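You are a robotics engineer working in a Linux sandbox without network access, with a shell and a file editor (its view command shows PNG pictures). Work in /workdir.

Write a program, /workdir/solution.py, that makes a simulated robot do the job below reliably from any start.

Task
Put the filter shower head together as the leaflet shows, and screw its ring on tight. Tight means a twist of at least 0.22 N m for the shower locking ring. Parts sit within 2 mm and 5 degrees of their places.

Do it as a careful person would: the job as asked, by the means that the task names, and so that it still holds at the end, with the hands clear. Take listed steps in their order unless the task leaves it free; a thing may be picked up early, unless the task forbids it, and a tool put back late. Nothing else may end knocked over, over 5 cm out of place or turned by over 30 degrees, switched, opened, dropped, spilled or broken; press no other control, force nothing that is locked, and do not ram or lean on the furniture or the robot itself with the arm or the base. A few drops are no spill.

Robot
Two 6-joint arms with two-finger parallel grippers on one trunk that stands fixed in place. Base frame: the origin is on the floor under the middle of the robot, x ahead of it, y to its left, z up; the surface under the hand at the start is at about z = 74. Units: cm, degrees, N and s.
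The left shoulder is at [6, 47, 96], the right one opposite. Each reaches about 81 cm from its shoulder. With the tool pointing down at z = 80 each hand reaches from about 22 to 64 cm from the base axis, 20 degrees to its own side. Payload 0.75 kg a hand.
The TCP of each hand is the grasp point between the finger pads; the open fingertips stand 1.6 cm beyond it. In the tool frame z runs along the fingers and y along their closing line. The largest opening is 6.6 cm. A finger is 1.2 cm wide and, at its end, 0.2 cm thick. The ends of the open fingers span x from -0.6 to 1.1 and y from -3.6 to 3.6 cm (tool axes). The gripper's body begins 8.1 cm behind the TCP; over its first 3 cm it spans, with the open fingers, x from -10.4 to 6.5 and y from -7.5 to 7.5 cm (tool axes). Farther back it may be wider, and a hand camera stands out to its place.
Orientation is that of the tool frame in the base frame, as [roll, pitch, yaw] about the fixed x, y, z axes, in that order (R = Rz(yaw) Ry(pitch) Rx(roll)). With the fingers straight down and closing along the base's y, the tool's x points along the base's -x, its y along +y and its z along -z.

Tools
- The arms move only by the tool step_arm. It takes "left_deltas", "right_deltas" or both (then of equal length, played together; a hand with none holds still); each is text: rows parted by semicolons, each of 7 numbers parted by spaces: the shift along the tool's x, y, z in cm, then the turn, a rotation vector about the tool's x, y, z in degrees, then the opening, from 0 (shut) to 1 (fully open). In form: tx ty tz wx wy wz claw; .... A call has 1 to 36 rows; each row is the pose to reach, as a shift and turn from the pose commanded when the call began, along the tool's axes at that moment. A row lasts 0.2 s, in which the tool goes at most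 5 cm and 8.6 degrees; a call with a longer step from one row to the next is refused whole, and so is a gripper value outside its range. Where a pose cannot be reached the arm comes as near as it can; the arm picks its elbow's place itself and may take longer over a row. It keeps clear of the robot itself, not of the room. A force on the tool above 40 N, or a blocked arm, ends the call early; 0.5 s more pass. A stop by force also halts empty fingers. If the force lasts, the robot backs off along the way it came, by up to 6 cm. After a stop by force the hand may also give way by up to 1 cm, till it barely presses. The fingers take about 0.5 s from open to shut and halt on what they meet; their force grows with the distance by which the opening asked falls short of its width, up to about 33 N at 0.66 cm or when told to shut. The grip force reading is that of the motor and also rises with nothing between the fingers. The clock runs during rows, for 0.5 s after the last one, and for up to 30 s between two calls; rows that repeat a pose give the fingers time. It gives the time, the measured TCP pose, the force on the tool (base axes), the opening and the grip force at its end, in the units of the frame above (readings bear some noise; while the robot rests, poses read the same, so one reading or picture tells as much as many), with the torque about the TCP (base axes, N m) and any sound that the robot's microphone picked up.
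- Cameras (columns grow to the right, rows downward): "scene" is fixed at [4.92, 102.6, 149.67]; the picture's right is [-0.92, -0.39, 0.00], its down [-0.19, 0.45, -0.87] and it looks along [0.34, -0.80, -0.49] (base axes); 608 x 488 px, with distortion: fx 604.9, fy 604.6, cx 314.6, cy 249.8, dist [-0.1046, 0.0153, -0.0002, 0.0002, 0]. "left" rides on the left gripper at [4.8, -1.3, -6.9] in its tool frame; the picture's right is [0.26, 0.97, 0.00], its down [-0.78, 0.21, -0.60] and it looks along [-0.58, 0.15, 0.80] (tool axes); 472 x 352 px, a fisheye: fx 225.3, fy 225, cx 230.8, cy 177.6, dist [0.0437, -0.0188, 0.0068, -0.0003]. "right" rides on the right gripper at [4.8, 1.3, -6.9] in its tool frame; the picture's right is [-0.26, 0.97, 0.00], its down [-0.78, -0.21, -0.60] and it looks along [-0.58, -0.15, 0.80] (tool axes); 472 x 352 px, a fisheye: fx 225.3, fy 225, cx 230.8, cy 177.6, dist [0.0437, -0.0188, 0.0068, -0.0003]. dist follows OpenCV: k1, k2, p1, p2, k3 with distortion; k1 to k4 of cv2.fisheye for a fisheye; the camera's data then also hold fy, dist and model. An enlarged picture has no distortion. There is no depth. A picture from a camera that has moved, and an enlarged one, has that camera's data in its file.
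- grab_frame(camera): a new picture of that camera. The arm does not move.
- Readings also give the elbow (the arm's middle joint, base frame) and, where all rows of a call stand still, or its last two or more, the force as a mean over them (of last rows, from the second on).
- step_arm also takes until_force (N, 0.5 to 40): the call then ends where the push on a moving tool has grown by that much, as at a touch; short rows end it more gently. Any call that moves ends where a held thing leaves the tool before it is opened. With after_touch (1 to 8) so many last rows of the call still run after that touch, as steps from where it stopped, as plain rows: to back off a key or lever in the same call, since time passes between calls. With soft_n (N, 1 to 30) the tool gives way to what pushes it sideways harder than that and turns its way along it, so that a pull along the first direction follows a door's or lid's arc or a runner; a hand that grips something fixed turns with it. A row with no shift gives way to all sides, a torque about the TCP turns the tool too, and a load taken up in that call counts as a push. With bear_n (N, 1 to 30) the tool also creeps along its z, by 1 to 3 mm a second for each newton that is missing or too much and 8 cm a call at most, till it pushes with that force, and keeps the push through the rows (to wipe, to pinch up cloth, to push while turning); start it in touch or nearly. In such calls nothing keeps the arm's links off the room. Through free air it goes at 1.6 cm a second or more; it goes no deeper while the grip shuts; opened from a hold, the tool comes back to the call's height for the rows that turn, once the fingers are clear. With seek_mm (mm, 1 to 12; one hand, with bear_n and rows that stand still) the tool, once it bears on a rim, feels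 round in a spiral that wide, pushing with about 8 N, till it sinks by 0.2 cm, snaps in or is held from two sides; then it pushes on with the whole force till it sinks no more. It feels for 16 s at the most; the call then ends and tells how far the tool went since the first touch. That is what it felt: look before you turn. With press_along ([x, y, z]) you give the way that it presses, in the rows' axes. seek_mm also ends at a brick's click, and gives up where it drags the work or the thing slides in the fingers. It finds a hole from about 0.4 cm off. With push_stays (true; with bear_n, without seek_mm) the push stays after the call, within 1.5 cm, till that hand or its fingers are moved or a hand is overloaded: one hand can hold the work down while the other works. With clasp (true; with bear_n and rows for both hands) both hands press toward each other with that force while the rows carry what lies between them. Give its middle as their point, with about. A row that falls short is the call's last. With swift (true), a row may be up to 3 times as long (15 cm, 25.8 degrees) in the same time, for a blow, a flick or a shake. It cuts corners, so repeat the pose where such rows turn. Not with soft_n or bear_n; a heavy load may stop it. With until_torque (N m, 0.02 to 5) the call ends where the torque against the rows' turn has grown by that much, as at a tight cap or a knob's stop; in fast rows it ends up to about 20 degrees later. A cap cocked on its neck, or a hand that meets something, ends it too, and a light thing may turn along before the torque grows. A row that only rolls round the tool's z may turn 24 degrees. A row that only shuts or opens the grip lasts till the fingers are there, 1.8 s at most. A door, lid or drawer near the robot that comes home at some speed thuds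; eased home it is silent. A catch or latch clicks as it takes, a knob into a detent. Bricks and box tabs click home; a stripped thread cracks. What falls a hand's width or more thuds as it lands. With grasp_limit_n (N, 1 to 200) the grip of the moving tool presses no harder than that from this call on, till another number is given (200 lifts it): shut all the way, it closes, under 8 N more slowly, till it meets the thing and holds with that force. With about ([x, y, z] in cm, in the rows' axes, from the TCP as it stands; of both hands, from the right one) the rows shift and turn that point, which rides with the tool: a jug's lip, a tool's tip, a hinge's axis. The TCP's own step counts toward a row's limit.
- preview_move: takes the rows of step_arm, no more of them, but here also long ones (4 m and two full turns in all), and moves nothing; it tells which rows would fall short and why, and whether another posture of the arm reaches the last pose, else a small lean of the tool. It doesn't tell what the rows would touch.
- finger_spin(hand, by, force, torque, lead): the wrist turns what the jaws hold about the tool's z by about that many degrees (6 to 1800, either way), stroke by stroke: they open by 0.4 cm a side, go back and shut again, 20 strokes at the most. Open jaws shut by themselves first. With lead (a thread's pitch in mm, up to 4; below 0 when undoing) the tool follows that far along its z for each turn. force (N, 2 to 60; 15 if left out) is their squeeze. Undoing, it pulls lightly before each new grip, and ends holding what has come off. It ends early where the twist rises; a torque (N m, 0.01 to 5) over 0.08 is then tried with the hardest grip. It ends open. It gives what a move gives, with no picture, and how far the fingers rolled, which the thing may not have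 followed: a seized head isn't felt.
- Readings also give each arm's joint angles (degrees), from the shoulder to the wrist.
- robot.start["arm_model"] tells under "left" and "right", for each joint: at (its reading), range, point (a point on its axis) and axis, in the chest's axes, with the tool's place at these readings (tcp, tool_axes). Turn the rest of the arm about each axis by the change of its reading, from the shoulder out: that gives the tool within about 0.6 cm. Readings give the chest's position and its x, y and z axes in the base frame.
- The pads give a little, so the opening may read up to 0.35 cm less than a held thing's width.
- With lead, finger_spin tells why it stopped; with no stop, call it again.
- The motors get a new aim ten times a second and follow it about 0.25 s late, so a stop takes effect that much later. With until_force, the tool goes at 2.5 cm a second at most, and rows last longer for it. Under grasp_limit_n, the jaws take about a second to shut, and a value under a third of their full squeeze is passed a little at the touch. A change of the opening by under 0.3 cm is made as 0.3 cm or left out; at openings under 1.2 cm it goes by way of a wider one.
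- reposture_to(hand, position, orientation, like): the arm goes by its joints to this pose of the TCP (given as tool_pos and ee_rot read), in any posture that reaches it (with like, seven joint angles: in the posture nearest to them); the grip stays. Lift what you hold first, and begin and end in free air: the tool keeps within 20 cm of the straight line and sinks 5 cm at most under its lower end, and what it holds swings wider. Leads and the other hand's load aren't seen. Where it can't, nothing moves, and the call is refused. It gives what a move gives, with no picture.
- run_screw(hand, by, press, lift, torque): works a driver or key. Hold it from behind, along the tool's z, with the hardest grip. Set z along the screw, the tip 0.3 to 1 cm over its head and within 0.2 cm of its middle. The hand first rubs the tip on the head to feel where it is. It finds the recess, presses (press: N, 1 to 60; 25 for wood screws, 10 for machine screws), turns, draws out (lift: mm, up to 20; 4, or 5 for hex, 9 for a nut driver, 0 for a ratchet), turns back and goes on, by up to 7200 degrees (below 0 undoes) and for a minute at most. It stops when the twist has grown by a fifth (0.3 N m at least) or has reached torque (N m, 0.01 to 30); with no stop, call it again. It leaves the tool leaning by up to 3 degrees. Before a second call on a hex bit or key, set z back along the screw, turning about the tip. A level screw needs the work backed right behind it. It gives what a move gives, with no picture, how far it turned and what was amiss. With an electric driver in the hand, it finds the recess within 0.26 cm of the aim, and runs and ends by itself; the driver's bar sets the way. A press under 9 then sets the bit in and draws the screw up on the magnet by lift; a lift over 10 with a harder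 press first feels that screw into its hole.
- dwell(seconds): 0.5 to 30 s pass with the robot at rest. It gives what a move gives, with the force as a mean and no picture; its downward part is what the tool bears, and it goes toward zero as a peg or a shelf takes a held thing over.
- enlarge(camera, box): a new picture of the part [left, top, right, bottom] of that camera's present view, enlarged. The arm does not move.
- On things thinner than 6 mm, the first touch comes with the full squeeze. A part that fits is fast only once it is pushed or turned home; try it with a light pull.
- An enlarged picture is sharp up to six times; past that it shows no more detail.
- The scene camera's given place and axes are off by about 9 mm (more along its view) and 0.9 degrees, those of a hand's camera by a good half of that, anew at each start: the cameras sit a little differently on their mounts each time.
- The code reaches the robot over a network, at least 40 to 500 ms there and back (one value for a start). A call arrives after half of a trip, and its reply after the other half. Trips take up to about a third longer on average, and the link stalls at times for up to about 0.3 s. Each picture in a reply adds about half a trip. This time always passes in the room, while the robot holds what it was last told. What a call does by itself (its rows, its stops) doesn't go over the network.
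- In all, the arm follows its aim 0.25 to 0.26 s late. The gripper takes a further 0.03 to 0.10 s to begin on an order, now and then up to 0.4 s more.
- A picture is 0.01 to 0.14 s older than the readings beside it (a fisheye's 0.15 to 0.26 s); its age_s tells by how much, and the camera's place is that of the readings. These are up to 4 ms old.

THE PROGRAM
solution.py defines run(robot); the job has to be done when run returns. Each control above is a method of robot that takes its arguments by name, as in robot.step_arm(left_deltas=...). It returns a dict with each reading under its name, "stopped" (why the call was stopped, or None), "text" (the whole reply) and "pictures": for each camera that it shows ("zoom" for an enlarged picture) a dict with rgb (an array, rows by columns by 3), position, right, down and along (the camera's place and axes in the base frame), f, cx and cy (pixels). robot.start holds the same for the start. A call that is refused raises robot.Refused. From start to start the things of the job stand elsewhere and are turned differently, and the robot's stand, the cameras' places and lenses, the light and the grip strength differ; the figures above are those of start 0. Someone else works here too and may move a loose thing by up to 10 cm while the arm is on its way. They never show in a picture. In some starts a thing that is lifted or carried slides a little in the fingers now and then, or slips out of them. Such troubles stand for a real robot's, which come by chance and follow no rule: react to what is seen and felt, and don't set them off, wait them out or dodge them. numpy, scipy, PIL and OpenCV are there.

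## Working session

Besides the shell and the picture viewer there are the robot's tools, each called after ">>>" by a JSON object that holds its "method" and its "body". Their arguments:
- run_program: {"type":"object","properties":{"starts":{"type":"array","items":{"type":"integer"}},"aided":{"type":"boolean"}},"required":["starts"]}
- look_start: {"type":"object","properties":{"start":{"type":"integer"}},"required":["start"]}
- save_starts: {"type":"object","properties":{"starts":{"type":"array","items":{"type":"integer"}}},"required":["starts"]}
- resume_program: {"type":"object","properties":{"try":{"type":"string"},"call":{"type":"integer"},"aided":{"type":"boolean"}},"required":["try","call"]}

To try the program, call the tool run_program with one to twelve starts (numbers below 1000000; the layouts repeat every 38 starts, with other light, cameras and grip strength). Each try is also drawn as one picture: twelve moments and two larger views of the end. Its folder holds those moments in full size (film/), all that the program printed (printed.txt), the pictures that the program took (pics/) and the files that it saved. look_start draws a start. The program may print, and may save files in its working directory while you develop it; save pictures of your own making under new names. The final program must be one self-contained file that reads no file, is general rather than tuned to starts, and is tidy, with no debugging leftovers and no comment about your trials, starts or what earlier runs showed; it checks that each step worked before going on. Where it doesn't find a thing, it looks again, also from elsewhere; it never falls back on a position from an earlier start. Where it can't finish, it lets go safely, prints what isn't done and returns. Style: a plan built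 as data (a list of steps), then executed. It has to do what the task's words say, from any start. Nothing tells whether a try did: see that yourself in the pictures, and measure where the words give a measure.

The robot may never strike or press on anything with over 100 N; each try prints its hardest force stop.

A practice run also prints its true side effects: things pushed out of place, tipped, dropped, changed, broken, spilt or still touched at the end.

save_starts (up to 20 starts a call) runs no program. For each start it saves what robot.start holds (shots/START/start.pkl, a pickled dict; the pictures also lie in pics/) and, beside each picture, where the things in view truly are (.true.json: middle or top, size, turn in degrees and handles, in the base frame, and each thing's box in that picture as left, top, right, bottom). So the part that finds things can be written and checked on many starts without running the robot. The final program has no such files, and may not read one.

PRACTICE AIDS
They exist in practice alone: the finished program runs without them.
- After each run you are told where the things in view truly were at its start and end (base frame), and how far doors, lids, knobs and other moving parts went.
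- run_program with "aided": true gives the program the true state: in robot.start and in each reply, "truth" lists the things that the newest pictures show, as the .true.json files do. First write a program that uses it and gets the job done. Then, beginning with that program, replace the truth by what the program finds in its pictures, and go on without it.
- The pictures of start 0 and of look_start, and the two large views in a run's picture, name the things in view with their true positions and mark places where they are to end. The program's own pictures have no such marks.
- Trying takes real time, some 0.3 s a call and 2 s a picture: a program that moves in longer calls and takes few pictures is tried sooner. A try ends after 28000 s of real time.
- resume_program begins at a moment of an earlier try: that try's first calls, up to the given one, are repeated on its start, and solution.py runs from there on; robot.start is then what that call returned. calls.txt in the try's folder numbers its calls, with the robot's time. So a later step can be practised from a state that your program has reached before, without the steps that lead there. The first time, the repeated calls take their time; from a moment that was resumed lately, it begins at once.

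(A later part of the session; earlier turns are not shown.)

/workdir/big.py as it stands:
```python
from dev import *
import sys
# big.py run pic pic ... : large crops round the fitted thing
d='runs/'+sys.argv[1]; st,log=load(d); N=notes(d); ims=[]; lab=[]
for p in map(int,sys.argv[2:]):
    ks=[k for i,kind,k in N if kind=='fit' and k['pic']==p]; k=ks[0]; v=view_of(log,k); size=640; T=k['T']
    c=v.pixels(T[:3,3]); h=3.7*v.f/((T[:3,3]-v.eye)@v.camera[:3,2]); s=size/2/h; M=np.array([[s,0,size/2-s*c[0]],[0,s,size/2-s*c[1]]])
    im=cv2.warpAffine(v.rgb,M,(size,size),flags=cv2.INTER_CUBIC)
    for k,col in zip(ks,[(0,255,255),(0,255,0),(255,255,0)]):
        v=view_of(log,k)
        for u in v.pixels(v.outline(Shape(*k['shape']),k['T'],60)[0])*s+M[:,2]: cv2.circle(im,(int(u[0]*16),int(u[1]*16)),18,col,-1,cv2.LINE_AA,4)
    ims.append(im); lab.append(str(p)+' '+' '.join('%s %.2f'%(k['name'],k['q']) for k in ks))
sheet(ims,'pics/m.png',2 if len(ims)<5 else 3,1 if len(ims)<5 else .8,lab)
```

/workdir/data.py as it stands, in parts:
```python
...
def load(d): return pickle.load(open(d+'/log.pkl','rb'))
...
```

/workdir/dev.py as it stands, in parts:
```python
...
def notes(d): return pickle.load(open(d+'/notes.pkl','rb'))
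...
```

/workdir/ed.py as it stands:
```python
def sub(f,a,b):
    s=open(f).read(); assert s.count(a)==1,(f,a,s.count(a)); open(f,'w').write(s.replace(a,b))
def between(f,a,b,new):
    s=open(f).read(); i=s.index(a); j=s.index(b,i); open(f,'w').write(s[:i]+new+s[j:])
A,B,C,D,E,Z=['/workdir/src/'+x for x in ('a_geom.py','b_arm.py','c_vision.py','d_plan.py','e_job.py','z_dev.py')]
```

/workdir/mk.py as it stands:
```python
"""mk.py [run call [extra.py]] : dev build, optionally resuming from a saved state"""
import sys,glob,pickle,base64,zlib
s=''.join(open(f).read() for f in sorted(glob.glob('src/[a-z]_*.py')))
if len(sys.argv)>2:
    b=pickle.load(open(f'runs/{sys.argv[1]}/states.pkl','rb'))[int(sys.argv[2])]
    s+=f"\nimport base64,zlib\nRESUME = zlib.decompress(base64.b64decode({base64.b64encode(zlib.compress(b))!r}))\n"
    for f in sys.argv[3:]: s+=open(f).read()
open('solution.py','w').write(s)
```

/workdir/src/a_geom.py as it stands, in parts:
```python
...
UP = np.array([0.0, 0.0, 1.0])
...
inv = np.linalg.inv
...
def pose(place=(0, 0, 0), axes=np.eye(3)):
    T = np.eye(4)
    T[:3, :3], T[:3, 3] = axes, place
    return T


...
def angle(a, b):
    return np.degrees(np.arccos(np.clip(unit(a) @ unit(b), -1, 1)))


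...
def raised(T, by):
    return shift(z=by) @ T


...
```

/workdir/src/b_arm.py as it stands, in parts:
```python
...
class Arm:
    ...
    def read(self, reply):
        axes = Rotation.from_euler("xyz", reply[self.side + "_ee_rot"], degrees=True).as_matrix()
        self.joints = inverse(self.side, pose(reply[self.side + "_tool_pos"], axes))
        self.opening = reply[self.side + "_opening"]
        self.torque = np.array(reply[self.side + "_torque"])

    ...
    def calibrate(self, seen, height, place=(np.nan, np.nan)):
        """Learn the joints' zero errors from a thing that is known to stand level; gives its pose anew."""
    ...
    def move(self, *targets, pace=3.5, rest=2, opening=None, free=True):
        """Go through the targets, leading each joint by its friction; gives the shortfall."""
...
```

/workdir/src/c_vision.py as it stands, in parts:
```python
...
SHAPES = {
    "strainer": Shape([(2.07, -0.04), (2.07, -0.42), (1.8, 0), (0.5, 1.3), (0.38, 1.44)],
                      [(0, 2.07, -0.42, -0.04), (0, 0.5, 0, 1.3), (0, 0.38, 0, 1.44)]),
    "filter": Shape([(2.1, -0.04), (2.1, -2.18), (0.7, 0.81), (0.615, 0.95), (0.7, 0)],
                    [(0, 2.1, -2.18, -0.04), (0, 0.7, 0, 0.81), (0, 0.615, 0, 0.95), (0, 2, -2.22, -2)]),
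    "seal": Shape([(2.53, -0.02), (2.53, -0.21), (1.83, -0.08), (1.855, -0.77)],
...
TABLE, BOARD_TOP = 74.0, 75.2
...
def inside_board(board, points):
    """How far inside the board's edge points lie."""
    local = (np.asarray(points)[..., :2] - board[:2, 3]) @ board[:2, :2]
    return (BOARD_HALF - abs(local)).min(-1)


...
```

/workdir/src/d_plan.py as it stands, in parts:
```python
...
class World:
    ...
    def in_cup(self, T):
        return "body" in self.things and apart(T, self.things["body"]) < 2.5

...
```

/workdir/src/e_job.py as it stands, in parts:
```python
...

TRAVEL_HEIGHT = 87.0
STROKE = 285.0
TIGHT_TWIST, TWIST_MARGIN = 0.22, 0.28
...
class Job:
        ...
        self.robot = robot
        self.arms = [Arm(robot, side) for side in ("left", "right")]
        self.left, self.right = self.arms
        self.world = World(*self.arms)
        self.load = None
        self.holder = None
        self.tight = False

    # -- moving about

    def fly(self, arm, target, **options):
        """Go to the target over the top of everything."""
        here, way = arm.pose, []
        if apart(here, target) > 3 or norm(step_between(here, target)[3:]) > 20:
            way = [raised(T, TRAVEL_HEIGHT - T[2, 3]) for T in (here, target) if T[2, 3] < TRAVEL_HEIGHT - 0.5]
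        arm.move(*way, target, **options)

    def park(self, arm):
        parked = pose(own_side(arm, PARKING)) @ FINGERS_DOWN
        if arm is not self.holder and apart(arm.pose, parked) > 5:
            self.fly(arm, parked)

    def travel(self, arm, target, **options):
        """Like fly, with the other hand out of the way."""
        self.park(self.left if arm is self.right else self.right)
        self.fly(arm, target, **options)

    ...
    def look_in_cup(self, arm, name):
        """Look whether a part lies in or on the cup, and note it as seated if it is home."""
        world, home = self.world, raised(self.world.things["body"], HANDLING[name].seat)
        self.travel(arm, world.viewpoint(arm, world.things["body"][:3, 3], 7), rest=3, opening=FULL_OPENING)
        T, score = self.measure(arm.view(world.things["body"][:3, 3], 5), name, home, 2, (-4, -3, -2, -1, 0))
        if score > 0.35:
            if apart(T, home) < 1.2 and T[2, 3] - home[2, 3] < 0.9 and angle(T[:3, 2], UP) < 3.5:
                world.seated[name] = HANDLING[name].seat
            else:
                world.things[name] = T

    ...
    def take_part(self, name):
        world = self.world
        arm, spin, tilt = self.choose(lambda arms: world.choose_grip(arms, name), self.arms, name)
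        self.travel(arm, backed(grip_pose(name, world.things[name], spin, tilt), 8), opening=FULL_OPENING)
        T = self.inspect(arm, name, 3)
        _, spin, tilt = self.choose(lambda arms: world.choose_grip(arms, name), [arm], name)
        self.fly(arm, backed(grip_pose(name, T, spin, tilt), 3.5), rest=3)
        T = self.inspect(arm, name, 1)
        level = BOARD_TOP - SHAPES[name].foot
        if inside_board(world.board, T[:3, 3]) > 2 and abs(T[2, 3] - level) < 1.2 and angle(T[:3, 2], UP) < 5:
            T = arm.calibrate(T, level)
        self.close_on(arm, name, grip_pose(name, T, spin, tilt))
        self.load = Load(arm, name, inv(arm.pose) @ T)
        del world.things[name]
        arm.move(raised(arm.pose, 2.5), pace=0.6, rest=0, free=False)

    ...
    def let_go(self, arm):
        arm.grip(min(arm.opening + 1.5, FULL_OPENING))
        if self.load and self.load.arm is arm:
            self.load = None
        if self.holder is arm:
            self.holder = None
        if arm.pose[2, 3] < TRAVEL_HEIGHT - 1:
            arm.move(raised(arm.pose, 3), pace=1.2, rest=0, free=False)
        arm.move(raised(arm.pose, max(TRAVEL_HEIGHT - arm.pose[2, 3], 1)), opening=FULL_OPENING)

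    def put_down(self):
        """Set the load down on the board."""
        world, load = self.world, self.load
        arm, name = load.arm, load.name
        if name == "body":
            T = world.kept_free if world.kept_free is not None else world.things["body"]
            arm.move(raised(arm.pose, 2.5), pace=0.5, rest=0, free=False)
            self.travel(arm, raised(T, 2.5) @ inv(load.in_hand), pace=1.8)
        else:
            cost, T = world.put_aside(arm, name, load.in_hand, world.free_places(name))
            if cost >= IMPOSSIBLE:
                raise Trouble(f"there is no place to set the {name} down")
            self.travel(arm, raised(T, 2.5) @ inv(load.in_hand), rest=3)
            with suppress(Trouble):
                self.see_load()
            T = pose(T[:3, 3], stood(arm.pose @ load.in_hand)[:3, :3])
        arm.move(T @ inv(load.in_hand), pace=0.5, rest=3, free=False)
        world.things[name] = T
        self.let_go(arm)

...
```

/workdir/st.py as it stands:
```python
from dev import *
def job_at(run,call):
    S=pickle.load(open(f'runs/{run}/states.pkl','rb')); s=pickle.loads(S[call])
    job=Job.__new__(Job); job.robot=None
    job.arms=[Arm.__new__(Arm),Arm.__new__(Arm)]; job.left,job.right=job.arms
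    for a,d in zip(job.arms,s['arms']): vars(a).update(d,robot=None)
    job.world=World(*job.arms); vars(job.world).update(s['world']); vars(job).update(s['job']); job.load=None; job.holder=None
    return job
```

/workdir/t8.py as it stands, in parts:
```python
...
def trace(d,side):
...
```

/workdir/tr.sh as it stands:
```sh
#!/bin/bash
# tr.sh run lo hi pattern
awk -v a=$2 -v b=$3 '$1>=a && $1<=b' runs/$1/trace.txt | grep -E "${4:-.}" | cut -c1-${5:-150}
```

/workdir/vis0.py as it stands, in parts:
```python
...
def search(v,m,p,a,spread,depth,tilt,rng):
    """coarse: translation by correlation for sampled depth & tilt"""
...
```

```bash
cd /workdir && ./tr.sh 022_start11 112 186 "ALIGN|held|OPENED|LOW|grip " 170; ./tr.sh 022_start11 233 246 "fit|hsnap|handle|TROU|TRUTH" 170; python3 big.py 022_start11 125 131 153 179
```

```text
115  159.6    grip left 0.0 -> 0.73 10.7
118  163.9    held seal [ 0.31 -2.12  1.08] [-10.   -0.1]
118  163.9 ALIGN seal [ 0.07 -0.14  3.85] 0.64 bo[34.3, 5.5]/0/79.8/-80 se[35.3, -2.1]/2/83.8/-128
120  165.8    held seal [ 0.32 -2.11  1.08] [-10.1  -0.2]
120  165.8 ALIGN seal [0.16 0.07 4.25] 0.73 bo[34.3, 5.5]/0/79.8/-80 se[35.5, -2.2]/1/84.2/-128
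124  172.0 LOW [ 0.01  0.03 -0.03]
125  172.0    held seal [ 0.32 -2.11  1.08] [-10.1  -0.1]
125  172.0 ALIGN seal [ 0.09 -0.07  1.03] 0.55 bo[34.3, 5.5]/0/79.8/-80 se[35.4, -2.1]/2/81.0/-128
126  173.8    grip left 2.23 -> 2.23 0.0
127  173.8 OPENED bo[34.3, 5.5]/0/79.8/-80 se[35.5, -2.0]/5/80.5/-128
132  179.7    grip left 6.6 -> 6.58 0.1
141  191.5    grip left 0.0 -> 0.67 23.7
144  194.5    held seal [ 0.34 -2.12  0.86] [ 0.7 -1.4]
144  194.5 ALIGN seal [0.02 0.32 4.81] 1.89 bo[34.2, 5.8]/0/79.8/-81 se[35.6, -1.8]/4/84.9/-130
146  196.3    held seal [ 0.34 -2.12  0.85] [ 0.6 -1.4]
146  196.3 ALIGN seal [-0.01 -0.14  3.51] 0.23 bo[34.2, 5.8]/0/79.8/-81 se[35.2, -1.8]/3/83.5/-130
152  204.7 LOW [-0.02  0.    0.26]
153  204.7    held seal [ 0.34 -2.11  0.85] [ 0.5 -1.4]
153  204.7 ALIGN seal [ 0.02 -0.11  0.81] 0.46 bo[34.2, 5.8]/0/79.8/-81 se[35.3, -1.8]/3/80.9/-131
154  206.5    grip left 2.17 -> 2.17 0.0
155  206.5 OPENED bo[34.2, 5.8]/0/79.8/-81 se[35.4, -1.7]/5/80.6/-131
160  212.9    grip left 6.6 -> 6.59 0.1
169  225.2    grip left 0.0 -> 0.68 18.0
172  228.1    held seal [ 0.37 -2.12  1.03] [ 1.9 -3.7]
172  228.1 ALIGN seal [-0.24  0.16  4.39] 3.58 bo[34.1, 5.7]/0/79.8/-82 se[35.2, -1.7]/6/84.6/-131
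174  230.5    held seal [ 0.36 -2.12  1.03] [ 1.8 -3.7]
174  230.5 ALIGN seal [ 0.09 -0.    3.76] 0.25 bo[34.1, 5.7]/0/79.8/-82 se[35.1, -2.0]/2/83.7/-117
178  236.7 LOW [-0.02  0.03 -0.08]
179  236.7    held seal [ 0.37 -2.12  1.02] [ 1.5 -3.8]
179  236.7 ALIGN seal [ 0.07 -0.06  1.14] 0.38 bo[34.1, 5.7]/0/79.8/-82 se[35.1, -1.9]/3/81.2/-116
180  238.6    grip left 2.18 -> 2.18 0.0
181  238.6 OPENED bo[34.1, 5.7]/0/79.8/-82 se[35.2, -1.8]/0/80.1/-116
235  311.6    fit stack 0.58 [34.86 -1.75 80.3 ] [0.5 0.4] moved [ 0.16 -0.09  0.63]
236  311.6    handle 0.8 -82.5
238  317.4    hsnap 0.24 [ 0.63  0.08 -0.  ]
238  317.4 TROUBLE the body is not where it was
244  323.4    fit stack 0.51 [34.56 -1.6  79.8 ] [ 0.1 -0.1] moved [-1.58 -2.14 -0.  ]
244  323.4    handle 0.47 -80.25
```

View /workdir/pics/m.png

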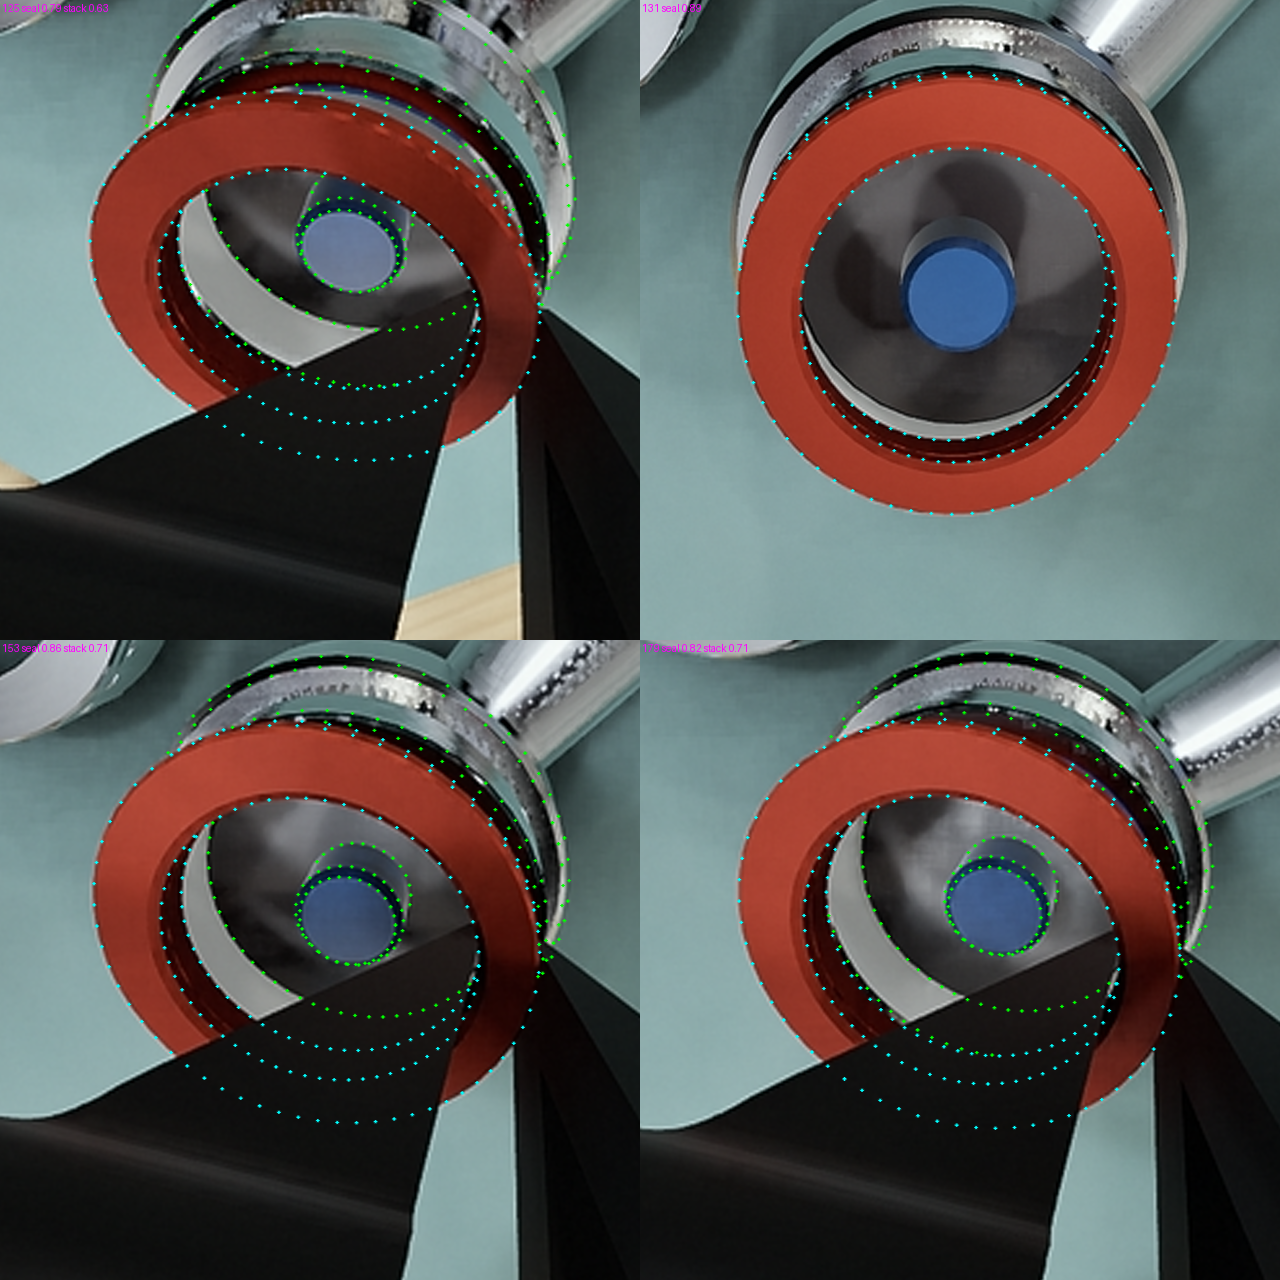

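```bash
cd /workdir && cat > t35.py <<'E'
import re,sys,glob
for d in sorted(sum([glob.glob(f'runs/{r}_*') for r in sys.argv[1:]],[])):
    L=open(d+'/trace.txt').read().split('\n'); side=''; o=d[5:]+': '
    for i,l in enumerate(L):
        m=re.search(r'move (\w) ',l)
        if m: side=m[1]
        if ' SEAT ' in l:
            n=l.split()[3]; f=re.search(r'fit \w+ (\S+) \[(.*?)\] \[(.*?)\] moved \[(.*?)\]',L[i-1]); t=re.search(n[:2]+r'\[.*?\]/(\d+)/',L[i+1])
            a=[float(x) for x in f[3].split()]
            o+=' %s%s(%.1f,%.1f|%s dz%.1f)%s'%(n[:2],side.upper(),*a,t and t[1],float(f[4].split()[2]),'' if 'True' in l else '!')
    print(o)
E
python3 t35.py 020 021 022; grep -h calib runs/022_start11/trace.txt | cut -c1-140
```

```text
020_start18:  stR(-0.0,-0.3|0 dz-0.1) fiR(0.6,0.3|0 dz0.1) seR(-0.2,-0.6|0 dz-0.1) seR(-0.2,-0.3|0 dz-0.0) seR(-0.3,-0.6|0 dz-0.1) plR(-0.4,-0.4|0 dz0.0) plR(-0.5,0.4|0 dz0.3) plL(0.0,1.3|0 dz0.0) riR(0.5,1.0|0 dz-0.1)
020_start3:  stR(0.4,-0.4|0 dz-0.0) fiL(0.2,0.6|0 dz0.1) seR(-0.5,-0.3|0 dz-0.1) seR(-0.3,-0.4|0 dz-0.1) seR(-0.3,-0.5|0 dz-0.1) plR(-0.4,-0.4|0 dz0.3) plR(-0.4,-0.3|0 dz0.3) plR(-0.5,-0.2|0 dz0.2) riR(0.6,-0.2|0 dz-0.1)
020_start5: 
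020_start7:  stR(-0.2,-0.2|0 dz-0.1) fiL(0.3,-0.7|0 dz-0.0) seR(-0.3,-0.2|0 dz-0.0) seR(-0.5,-0.4|0 dz-0.1) seR(-0.2,-0.3|0 dz-0.1) plR(-0.6,-0.3|0 dz0.2) plR(-0.7,-0.3|0 dz0.1) plR(-0.7,-0.4|0 dz0.1) riR(0.4,-0.4|0 dz-0.3)
021_start0:  stR(0.2,-0.0|0 dz0.0) fiL(0.6,-0.9|0 dz0.1) seR(-0.7,-0.5|0 dz-0.1) plR(-0.6,-0.2|0 dz0.1) riR(0.3,-0.1|0 dz0.0)
021_start13:  stR(-1.0,0.5|0 dz-0.1) fiL(-0.4,-0.8|0 dz0.0) seR(-0.2,-0.0|0 dz-0.1) plR(2.6,4.4|6 dz0.2)! plL(-0.8,0.1|0 dz0.1) riR(0.1,0.4|0 dz0.0)
021_start17:  stR(-26.1,6.1|0 dz4.3)! stR(-25.2,7.7|0 dz4.3)! stR(-14.3,4.8|0 dz4.4)! stR(-13.6,25.5|0 dz4.2)! stR(-12.4,24.4|0 dz4.1)! stR(-13.8,24.7|0 dz4.1)! stR(-12.8,25.5|0 dz4.2)! stR(-23.9,12.5|0 dz4.1)!
021_start5:  stL(-0.2,-0.3|0 dz-0.0) fiL(0.4,-0.9|0 dz-0.1) seR(-0.1,-0.5|0 dz-0.1) plR(-0.3,-0.5|0 dz0.0) riR(0.2,0.9|0 dz-0.0)
022_start11:  stL(1.7,1.7|0 dz0.1) fiL(2.7,0.9|0 dz0.1) seL(4.5,5.0|5 dz0.1)! seL(6.5,3.0|5 dz0.0)! seL(1.3,1.7|0 dz-0.2) plR(-0.5,-0.6|0 dz0.2) riR(0.1,0.2|0 dz0.1)
022_start14:  stR(-0.6,0.4|0 dz0.1) fiL(0.2,-2.0|0 dz0.2) seR(-1.0,0.5|0 dz-0.1) plR(-1.1,0.1|0 dz0.1) riR(-0.1,0.2|0 dz0.1)
022_start15:  stR(-0.4,-0.2|0 dz-0.1) fiR(-0.6,1.7|0 dz-0.3) seR(-0.5,-0.2|0 dz-0.0) plR(-0.8,-0.1|0 dz0.1) riR(0.2,-0.3|0 dz0.0)
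022_start17:  stL(0.5,1.0|0 dz-0.1) fiL(1.5,0.4|0 dz0.2) seL(0.1,0.7|0 dz-0.1) plR(-0.1,-0.2|0 dz0.0) riR(-0.1,-0.3|0 dz-0.1)
  5    6.5    calib left [ 0.   -0.    0.07  1.39 -1.21  0.59] [35.    5.15 75.24] [ 0.2 -0.1]
  7    8.8    calib right [-0.    0.06  0.02  2.21  0.7   1.02] [34.03  5.69 75.18] [-0.2 -0. ]
  7    8.8    calib left [-0.29 -0.8   0.81  1.38 -1.13  0.7 ] [34.55  5.39 75.23] [ 0.2 -0.1]
  7    8.8    calib right [-0.48  0.09 -0.05  2.16  0.8   1.24] [34.51  5.42 75.19] [-0.1 -0. ]
210  277.1    calib right [-0.25 -0.09  0.11  1.88  0.8   1.69] [28.05 -3.45 77.11] [0.1 0. ]
```

```bash
cd /workdir && cat > t36.py <<'E'
from st import *
import sys
for run in sys.argv[1:]:
    N=notes('runs/'+run); st,log=load('runs/'+run); j=job_at(run,8); looks={i:k for i,kind,k in N if kind=='look'}
    L=open(f'runs/{run}/trace.txt').read().split('\n'); seats={int(l.split()[0]) for l in L if ' SEAT ' in l and 'True' in l}
    fits=[(i,k) for i,kind,k in N if kind=='fit' and k['name'] not in('stack','body')]
    o=run+' '
    for n,(i,k) in enumerate(fits):
        lk=looks[k['pic']]; arm=getattr(j,lk['side']); arm.joints=lk['joints']; T=arm.pose@inv(k['tool'])@k['T']
        d=(inv(k['tool'])@k['T'])[2,3]
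        if i in seats: o+=' %s%s%s/%s'%(k['name'][:2],lk['side'][0],np.degrees(k['T'][:2,2]).round(1),np.degrees(T[:2,2]).round(1))
        elif lk['opening']>6.4 and 3.5<d<6 and k['q']>0.4 and T[2,3]<78.5 and angle(T[:3,2],UP)<5.5:
            level=BOARD_TOP-SHAPES[k['name']].foot
            arm.calibrate(T,level if inside_board(j.world.board,T[:3,3])>2 else np.nan); o+=' .'
    print(o)
E
python3 t36.py 022_start11 022_start14 022_start17 022_start15 021_start0 021_start13 021_start5
```

```text
022_start11  . stl[1.7 1.7]/[0.4 0.5] . fil[2.7 0.9]/[ 1.2 -0.4] . sel[1.3 1.7]/[-0.2  0.4] plr[-0.5 -0.6]/[-0.5 -0.6] . rir[0.1 0.2]/[0.1 0.2]
022_start14  . str[-0.6  0.4]/[-0.6  0.4] . fil[ 0.2 -2. ]/[ 0.2 -2. ] . ser[-1.   0.5]/[-1.   0.5] . plr[-1.1  0.1]/[-0.9 -0. ] . . rir[-0.1  0.2]/[-0.   0.2]
022_start17  . stl[0.5 1. ]/[0.4 0.9] . fil[1.5 0.4]/[1.7 0.5] . sel[0.1 0.7]/[0.2 0.7] . plr[-0.1 -0.2]/[-0.1 -0.2] . . rir[-0.1 -0.3]/[-0.1 -0.3]
022_start15  . . . str[-0.4 -0.2]/[-0.4 -0.2] . fir[-0.6  1.7]/[-0.6  1.6] . ser[-0.5 -0.2]/[-0.4 -0.3] . plr[-0.8 -0.1]/[-0.6 -0.1] . rir[ 0.2 -0.3]/[ 0.4 -0.3]
021_start0  . . . str[ 0.2 -0. ]/[0.3 0. ] . fil[ 0.6 -0.9]/[ 0.7 -0.8] ser[-0.7 -0.5]/[-0.6 -0.4] plr[-0.6 -0.2]/[-0.5 -0.2] . rir[ 0.3 -0.1]/[ 0.4 -0. ]
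021_start13  str[-1.   0.5]/[-1.   0.5] . fil[-0.4 -0.8]/[-0.  -0.5] . ser[-0.2 -0. ]/[-0.2 -0. ] . pll[-0.8  0.1]/[-0.5  0.4] . rir[0.1 0.4]/[0.2 0.5]
021_start5  . stl[-0.2 -0.3]/[-0.2 -0.3] . fil[ 0.4 -0.9]/[ 0.4 -0.9] . ser[-0.1 -0.5]/[-0.2 -0.5] . plr[-0.3 -0.5]/[-0.4 -0.5] . rir[0.2 0.9]/[0.2 0.9]
```

```bash
cd /workdir && python3 - <<'E'
from ed import *
sub(E,'''        level = BOARD_TOP - SHAPES[name].foot
        if inside_board(world.board, T[:3, 3]) > 2 and abs(T[2, 3] - level) < 1.2 and angle(T[:3, 2], UP) < 5:
            T = arm.calibrate(T, level)
''','''        if angle(T[:3, 2], UP) < 5.5 and not world.in_cup(T):
            level = BOARD_TOP - SHAPES[name].foot
            T = arm.calibrate(T, level if inside_board(world.board, T[:3, 3]) > 2 else np.nan)
''')
sub(E,"T[2, 3] - home[2, 3] < 0.9","T[2, 3] - home[2, 3] < 0.65")
sub(E,"arm.opening + 1.5","arm.opening + 1.1")
sub(E,'''            arm.move(raised(arm.pose, 2.5), pace=0.5, rest=0, free=False)
            self.travel(arm, raised(T, 2.5) @ inv(load.in_hand), pace=1.8)
''','''            self.park(self.other(arm))
            arm.move(raised(arm.pose, T[2, 3] + CARRY_CLEARANCE - (arm.pose @ load.in_hand)[2, 3]), pace=0.6, free=False)
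            arm.move(raised(T, CARRY_CLEARANCE) @ inv(load.in_hand), pace=1.5)
''')
sub(E,'''        self.park(self.left if arm is self.right else self.right)
''','''        self.park(self.other(arm))
''')
sub(E,'''    # -- moving about

''','''    # -- moving about

    def other(self, arm):
        return self.left if arm is self.right else self.right

''')
sub(E,'''TRAVEL_HEIGHT = 87.0
''','''TRAVEL_HEIGHT, CARRY_CLEARANCE = 87.0, 5.5
''')
E
for s in 17 14 11 15; do ./tr.sh 022_start$s 25 56 "move l|TRUTH|OPENED" 150 | tail -9; echo; done
```

```text
 43   65.3       move l [27.6  8.9 87. ] miss [-0.07 -0.02  0.1 ] q [-61.  24.  94.   4.  62.  30.] 
 44   67.2       move l [27.   7.5 93.8] miss [ 0.11 -0.13 -0.03] q [-63.  21.  85.   3.  75.  31.] 
 47   73.3       move l [21.6  3.6 85.6] miss [-0.17  0.15 -0.28] q [-67.  32.  84.  -7.  70. -60.] 
 49   76.2       move l [20.9  3.7 81. ] miss [-0.07 -0.03 -0.04] q [-67.  35.  88.  -8.  61. -59.] 
 51   78.3       move l [20.9  3.8 80.1] miss [-0.03 -0.02 -0.02] q [-67.  36.  89.  -8.  60. -59.] 
 52   80.5       move l [20.4  3.8 77.6] miss [0.09 0.16 0.06] q [-68.  39.  89.  -8.  57. -59.] 
 53   81.9       move l [20.4  3.8 77.6] miss [-0.02 -0.06  0.12] q [-68.  39.  89.  -8.  57. -59.] 
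 55   85.9       move l [20.4  3.9 79.9] miss [ 0.18 -0.13  0.33] q [-68.  37.  89.  -8.  60. -60.] [-0.9, 0.2, -8.0]
 56   89.7       move l [27.2  3.  86.2] miss [ 0.05 -0.24  0.2 ] q [-65.  41.  68.   3.  82.  -2.] 

 39   60.3       move l [48.7  8.  77.4] miss [-0.01  0.02 -0.  ] q [-41.  52.  61.  -3.  58.  25.] 
 41   63.5       move l [48.7  8.  79.9] miss [ 0.25 -0.27  1.26] q [-41.  51.  61.  -2.  61.  24.] [-1.0, 0.9, -11.1]
 42   67.7       move l [41.9 -1.2 80.1] miss [ 0.1  -0.14  0.43] q [-52.  56.  49.  -3.  67.  30.] 
 43   69.9       move l [41.9 -1.2 77.6] miss [-0.11 -0.14  0.14] q [-52.  59.  49.  -4.  65.  31.] [-10.5, 11.2, 4.6]
 45   71.3 OPENED bo[42.0, 1.6]/0/79.8/-81
 46   72.8       move l [42.  -1.1 80.4] miss [-0.25 -0.23  0.28] q [-51.  56.  48.  -4.  68.  31.] [2.6, -2.0, -8.0]
 47   74.2       move l [42.3 -0.9 87. ] miss [-0.25 -0.28  0.17] q [-51.  52.  43.  -4.  77.  30.] 
 48   77.1       move l [40.5 -0.3 93.5] miss [0.14 0.17 0.08] q [-54.  42.  51.   2.  76.  91.] 
 51   83.0       move l [28. 36. 98.] miss [ 0.24 -0.04 -0.46] q [-26. -21. 126.   0.  74. -25.] 

 41   53.2       move l [35.5  2.3 93.8] miss [0.23 0.03 0.18] q [-57.  40.  53.  -2.  88.  29.] 
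 44   56.2       move l [48.5  8.1 84.6] miss [-0.15 -0.31 -0.26] q [-42.  55.  43.  -1.  84.  17.] 
 46   58.7       move l [49.2  8.  81.4] miss [ 0.05  0.33 -0.  ] q [-41.  59.  41.  -4.  80.  18.] 
 48   60.3       move l [49.4  8.  80.4] miss [ 0.1  -0.02  0.18] q [-41.  59.  43.  -4.  78.  19.] 
 49   62.0       move l [49.4  7.9 77.9] miss [ 0.1  -0.12  0.11] q [-41.  62.  43.  -3.  76.  18.] 
 50   63.2       move l [49.4  7.9 77.8] miss [ 0.01 -0.01  0.07] q [-41.  62.  43.  -3.  76.  18.] 
 52   66.5       move l [49.3  7.9 80.2] miss [0.05 0.02 0.4 ] q [-41.  61.  41.  -4.  79.  18.] [1.2, 0.3, -7.4]
 53   69.3       move l [35.4 -1.9 86.6] miss [ 0.13 -0.38  0.38] q [-59.  52.  46.  -1.  84.   7.] 
 55   71.1       move l [36.  -1.8 85.1] miss [-0.15  0.2  -0.63] q [-58.  54.  43.  -2.  84.   7.] 

 46   78.5       move l [43.3  8.5 77.5] miss [ 0.09 -0.21  0.31] q [-46.  50.  67.  -2.  62.  14.] 
 47   80.1       move l [43.3  8.5 77.6] miss [ 0.04 -0.07  0.19] q [-46.  49.  67.  -2.  62.  13.] 
 49   83.6       move l [43.3  8.5 80.2] miss [ 0.24 -0.13  0.57] q [-46.  48.  66.  -2.  66.  13.] [-2.5, 2.2, -11.1]
 50   87.7       move l [38.4  1.6 80.2] miss [-0.04  0.11  0.15] q [-55.  52.  56.  -2.  70.  34.] 
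 51   90.1       move l [38.4  1.6 77.7] miss [ 0.12 -0.05 -0.29] q [-54.  54.  57.  -2.  68.  34.] [0.5, -3.0, 2.0]
 53   91.8 OPENED bo[38.4, 3.7]/0/79.8/-90
 54   93.8       move l [38.3  1.7 80.9] miss [ 0.19 -0.17  0.23] q [-54.  51.  57.  -2.  71.  34.] [-3.4, 3.3, -7.6]
 55   95.4       move l [38.1  1.8 87. ] miss [ 0.12 -0.13  0.18] q [-54.  47.  53.  -2.  80.  34.] 
 56   97.9       move l [36.7  2.8 93.5] miss [-0.06  0.13 -0.25] q [-55.  30.  71.  -2.  65.  74.] 
```

```bash
cd /workdir && python3 mk.py && python3 -c "import solution"
```

```text
(no output)
```

>>> {"method": "run_program", "body": {"starts": [1,4,6,8,9,10,12,16], "aided": true}}

```text
start 1: the program ran to its end; ended at 412 s after 256 calls; force stops 0; side effects: none; picture: runs/023_start1/film.png
truly, at the start (base frame, cm): hand shower body middle [37.4, 15.7, 77.5], turned -63.0 degrees; mesh strainer middle [51.4, 7.2, 76.1], turned 19.0 degrees; bead filter middle [50.0, 28.7, 76.8], turned -77.0 degrees; shower seal middle [33.5, -14.3, 75.2], turned 80.0 degrees; spray plate middle [47.2, -8.0, 76.1], turned 110.0 degrees; shower locking ring middle [33.5, 1.2, 76.2], turned -88.0 degrees; green work board middle [39.8, 8.9, 74.6], turned -88.0 degrees; shower head leaflet middle [70.8, 6.9, 87.3], turned -99.0 degrees
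truly, at the end (base frame, cm): hand shower body middle [41.1, 2.9, 77.5], turned -98.0 degrees; mesh strainer middle [40.0, -4.6, 76.7], turned 8.0 degrees; bead filter middle [39.9, -4.6, 77.9], turned -115.0 degrees; shower seal middle [39.9, -4.6, 79.7], turned 130.0 degrees; spray plate middle [39.9, -4.6, 80.6], turned 113.0 degrees; shower locking ring middle [39.9, -4.6, 79.7], turned -107.0 degrees; green work board middle [39.8, 8.8, 74.6], turned -88.0 degrees
Could not put the locking ring on: the ring is not where it was
Could not put the locking ring on: the ring does not go in

start 4: the program ran to its end; ended at 466 s after 284 calls; force stops 0; side effects: none; picture: runs/023_start4/film.png
truly, at the start (base frame, cm): hand shower body middle [33.0, 6.8, 77.5], turned 52.0 degrees; mesh strainer middle [53.9, 10.9, 76.1], turned 5.0 degrees; bead filter middle [54.3, -5.7, 76.8], turned -4.0 degrees; shower seal middle [29.2, -19.0, 75.6], turned 69.0 degrees; spray plate middle [47.6, -20.4, 76.1], turned -84.0 degrees; shower locking ring middle [38.7, -12.1, 76.2], turned -14.0 degrees; green work board middle [40.5, -3.0, 74.6], turned -90.0 degrees; shower head leaflet middle [70.7, -1.9, 87.3], turned -91.0 degrees
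truly, at the end (base frame, cm): hand shower body middle [30.7, 4.0, 77.5], turned -75.0 degrees; mesh strainer middle [32.6, -3.3, 76.7], turned -5.0 degrees; bead filter middle [32.6, -3.3, 77.9], turned 14.0 degrees; shower seal middle [32.7, -3.3, 79.7], turned 78.0 degrees; spray plate middle [32.7, -3.4, 80.6], turned -64.0 degrees; shower locking ring middle [32.7, -3.3, 79.7], turned -8.0 degrees; boat funnel middle [39.5, 58.5, 76.2], turned -90.0 degrees; boat funnel middle [39.5, 64.0, 76.2], turned -90.0 degrees; funnel crown middle [31.5, 66.1, 74.6], turned -90.0 degrees; upper deck middle [48.5, 65.0, 75.0], turned -90.0 degrees; green work board middle [40.5, -3.0, 74.6], turned -90.0 degrees; funnel crown middle [31.5, 72.3, 74.6], turned -90.0 degrees; wheelhouse middle [39.5, 71.5, 75.2], turned -80.0 degrees
Could not lay the body within reach: the left arm was stopped: stopped in row 9 (left hand): the held thing left the tool; the commanded pose is now the measured one
Could not put the seal in: the fingers missed the seal

start 6: the program ran to its end; ended at 443 s after 264 calls; force stops 0; side effects: none; picture: runs/023_start6/film.png
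truly, at the start (base frame, cm): hand shower body middle [39.1, 9.9, 77.5], turned -15.0 degrees; mesh strainer middle [42.2, -14.7, 76.1], turned -142.0 degrees; bead filter middle [56.7, 10.0, 76.8], turned -153.0 degrees; shower seal middle [44.4, -28.3, 74.4], turned -7.0 degrees; spray plate middle [31.4, -8.5, 75.7], turned 36.0 degrees; shower locking ring middle [39.7, -5.3, 76.2], turned -89.0 degrees; green work board middle [46.0, 2.4, 74.6], turned -89.0 degrees; shower head leaflet middle [75.0, 0.3, 87.3], turned -96.0 degrees
truly, at the end (base frame, cm): hand shower body middle [34.6, 4.4, 77.5], turned -79.0 degrees; mesh strainer middle [36.1, -3.1, 76.7], turned -133.0 degrees; bead filter middle [36.1, -3.0, 77.9], turned -177.0 degrees; shower seal middle [36.1, -3.0, 79.7], turned 9.0 degrees; spray plate middle [36.1, -3.0, 80.6], turned 32.0 degrees; shower locking ring middle [36.1, -3.1, 79.7], turned -83.0 degrees; boat funnel middle [44.5, 63.5, 76.2], turned -90.0 degrees; boat funnel middle [44.5, 69.0, 76.2], turned -90.0 degrees; funnel crown middle [36.5, 71.1, 74.6], turned -90.0 degrees; green work board middle [46.0, 2.4, 74.6], turned -89.0 degrees

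start 8: the program ran to its end; ended at 538 s after 291 calls; force stops 0; side effects: none; picture: runs/023_start8/film.png
truly, at the start (base frame, cm): hand shower body middle [38.0, 21.2, 77.5], turned -63.0 degrees; mesh strainer middle [30.2, -7.6, 76.1], turned 37.0 degrees; bead filter middle [43.6, -4.4, 76.8], turned -141.0 degrees; shower seal middle [53.6, 11.1, 75.6], turned -105.0 degrees; spray plate middle [45.4, -14.4, 74.9], turned 84.0 degrees; shower locking ring middle [34.2, 6.6, 76.2], turned -88.0 degrees; green work board middle [40.4, 14.4, 74.6], turned -88.0 degrees; shower head leaflet middle [70.3, 8.9, 87.3], turned -88.0 degrees
truly, at the end (base frame, cm): hand shower body middle [35.4, 6.3, 77.5], turned -88.0 degrees; mesh strainer middle [35.6, -1.3, 76.7], turned 40.0 degrees; bead filter middle [35.7, -1.3, 77.9], turned -124.0 degrees; shower seal middle [35.6, -1.3, 79.7], turned 161.0 degrees; spray plate middle [35.6, -1.3, 80.6], turned 126.0 degrees; shower locking ring middle [35.6, -1.3, 79.7], turned -144.0 degrees; green work board middle [40.4, 14.3, 74.6], turned -88.0 degrees
Could not put the locking ring on: the ring is not seated

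start 9: the program ran to its end; ended at 434 s after 246 calls; force stops 0; side effects: none; picture: runs/023_start9/film.png
truly, at the start (base frame, cm): hand shower body middle [40.7, 14.0, 77.5], turned 5.0 degrees; mesh strainer middle [37.1, -10.3, 75.8], turned -33.0 degrees; bead filter middle [52.3, 28.2, 76.8], turned -174.0 degrees; shower seal middle [56.8, 14.8, 75.6], turned -12.0 degrees; spray plate middle [50.7, -7.6, 76.1], turned -92.0 degrees; shower locking ring middle [43.7, 3.4, 76.2], turned 2.0 degrees; green work board middle [43.8, 12.3, 74.6], turned -91.0 degrees; shower head leaflet middle [75.2, 18.7, 87.3], turned -84.0 degrees
truly, at the end (base frame, cm): hand shower body middle [34.7, 5.5, 77.5], turned -81.0 degrees; mesh strainer middle [35.9, -2.0, 76.7], turned 35.0 degrees; bead filter middle [35.9, -2.0, 77.9], turned 136.0 degrees; spray plate middle [35.9, -2.0, 80.6], turned -80.0 degrees; shower locking ring middle [35.9, -2.0, 79.7], turned -28.0 degrees; green work board middle [43.8, 12.3, 74.6], turned -91.0 degrees
Could not lay the body within reach: the body is not where it was

start 10: the program ran to its end; ended at 413 s after 226 calls; force stops 0; side effects: none; picture: runs/023_start10/film.png
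truly, at the start (base frame, cm): hand shower body middle [35.9, 7.4, 77.5], turned 2.0 degrees; mesh strainer middle [36.9, -18.3, 76.1], turned -36.0 degrees; bead filter middle [52.8, -2.8, 76.8], turned 57.0 degrees; shower seal middle [53.7, -10.3, 75.6], turned -12.0 degrees; spray plate middle [35.0, 16.7, 76.1], turned -111.0 degrees; shower locking ring middle [43.7, -5.7, 76.2], turned -91.0 degrees; green work board middle [40.3, 3.2, 74.6], turned -89.0 degrees; shower head leaflet middle [69.8, 8.7, 87.3], turned -90.0 degrees
truly, at the end (base frame, cm): hand shower body middle [31.9, 4.4, 77.5], turned -81.0 degrees; mesh strainer middle [33.1, -3.0, 76.7], turned -26.0 degrees; spray plate middle [33.1, -3.1, 80.6], turned -130.0 degrees; shower locking ring middle [33.1, -3.1, 79.7], turned -88.0 degrees; boat funnel middle [39.5, 63.5, 76.2], turned -90.0 degrees; boat funnel middle [39.5, 69.0, 76.2], turned -90.0 degrees; green work board middle [40.3, 3.2, 74.6], turned -89.0 degrees; funnel crown middle [31.5, 71.1, 74.6], turned -90.0 degrees

start 12: the program ran to its end; ended at 663 s after 715 calls; force stops 2, the hardest at 51 N; side effects: none; picture: runs/023_start12/film.png
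truly, at the start (base frame, cm): hand shower body middle [41.4, 6.9, 77.5], turned 3.0 degrees; mesh strainer middle [38.1, -14.4, 76.1], turned 9.0 degrees; bead filter middle [50.1, 23.6, 76.8], turned 58.0 degrees; shower seal middle [50.4, -2.0, 75.6], turned -9.0 degrees; spray plate middle [41.4, -21.3, 75.5], turned -62.0 degrees; shower locking ring middle [33.6, -5.6, 76.2], turned -86.0 degrees; green work board middle [39.6, 2.4, 74.6], turned -86.0 degrees; shower head leaflet middle [70.1, 6.8, 87.3], turned -100.0 degrees
truly, at the end (base frame, cm): hand shower body middle [29.7, 47.5, 76.2], turned -37.0 degrees; mesh strainer middle [40.2, 73.6, 75.0], turned -54.0 degrees; bead filter middle [50.1, 23.6, 76.8], turned 58.0 degrees; shower seal middle [50.4, -2.0, 75.6], turned -9.0 degrees; spray plate middle [41.4, -21.3, 75.5], turned -62.0 degrees; shower locking ring middle [33.6, -5.6, 76.2], turned -86.0 degrees; boat funnel middle [39.5, 63.5, 76.2], turned -90.0 degrees; boat funnel middle [39.5, 69.0, 76.2], turned -90.0 degrees; green work board middle [39.6, 2.4, 74.6], turned -86.0 degrees; funnel crown middle [31.5, 71.1, 74.6], turned -90.0 degrees
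Could not put the strainer in: the strainer is not seated
Could not put the strainer in: the right arm was stopped: stopped in row 3 (right hand): the force on the tool passed its limit at 51 N (the readings are from after the stop); the commanded pose is now the measured one
Could not put the strainer in: the left arm was stopped: stopped in row 2 (left hand): the force on the tool passed its limit at 40 N (the readings are from after the stop); the commanded pose is now the measured one
Could not put the strainer in: the strainer is not where it was
Could not find the body and the parts: not found: strainer
Could not find the body and the parts: not found: strainer
Could not find the body and the parts: not found: strainer
Could not find the body and the parts: not found: strainer
Could not find the body and the parts: not found: strainer
Could not find the body and the parts: not found: strainer
Could not find the body and the parts: not found: strainer
Could not find the body and the parts: not found: strainer
Not done: find the body and the parts; lay the body within reach; put the strainer in; put the filter in; put the seal in; put the spray plate on; put the locking ring on; screw the ring tight

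start 16: the program ran to its end; ended at 404 s after 234 calls; force stops 0; side effects: none; picture: runs/023_start16/film.png
truly, at the start (base frame, cm): hand shower body middle [43.2, 7.7, 77.5], turned -65.0 degrees; mesh strainer middle [57.8, -19.3, 76.1], turned -145.0 degrees; bead filter middle [56.3, 20.6, 76.8], turned 64.0 degrees; shower seal middle [55.7, -9.1, 75.6], turned -178.0 degrees; spray plate middle [39.6, -22.3, 75.6], turned 107.0 degrees; shower locking ring middle [39.0, -6.7, 76.2], turned -90.0 degrees; green work board middle [45.5, 0.8, 74.6], turned -90.0 degrees; shower head leaflet middle [75.2, 5.1, 87.3], turned -87.0 degrees
truly, at the end (base frame, cm): hand shower body middle [36.0, 8.5, 77.5], turned -91.0 degrees; bead filter middle [35.8, 0.9, 77.9], turned 34.0 degrees; spray plate middle [35.9, 0.9, 80.6], turned -167.0 degrees; shower locking ring middle [35.9, 0.9, 79.7], turned -112.0 degrees; boat funnel middle [44.5, 63.5, 76.2], turned -90.0 degrees; boat funnel middle [44.5, 69.0, 76.2], turned -90.0 degrees; funnel crown middle [36.5, 71.1, 74.6], turned -90.0 degrees
```

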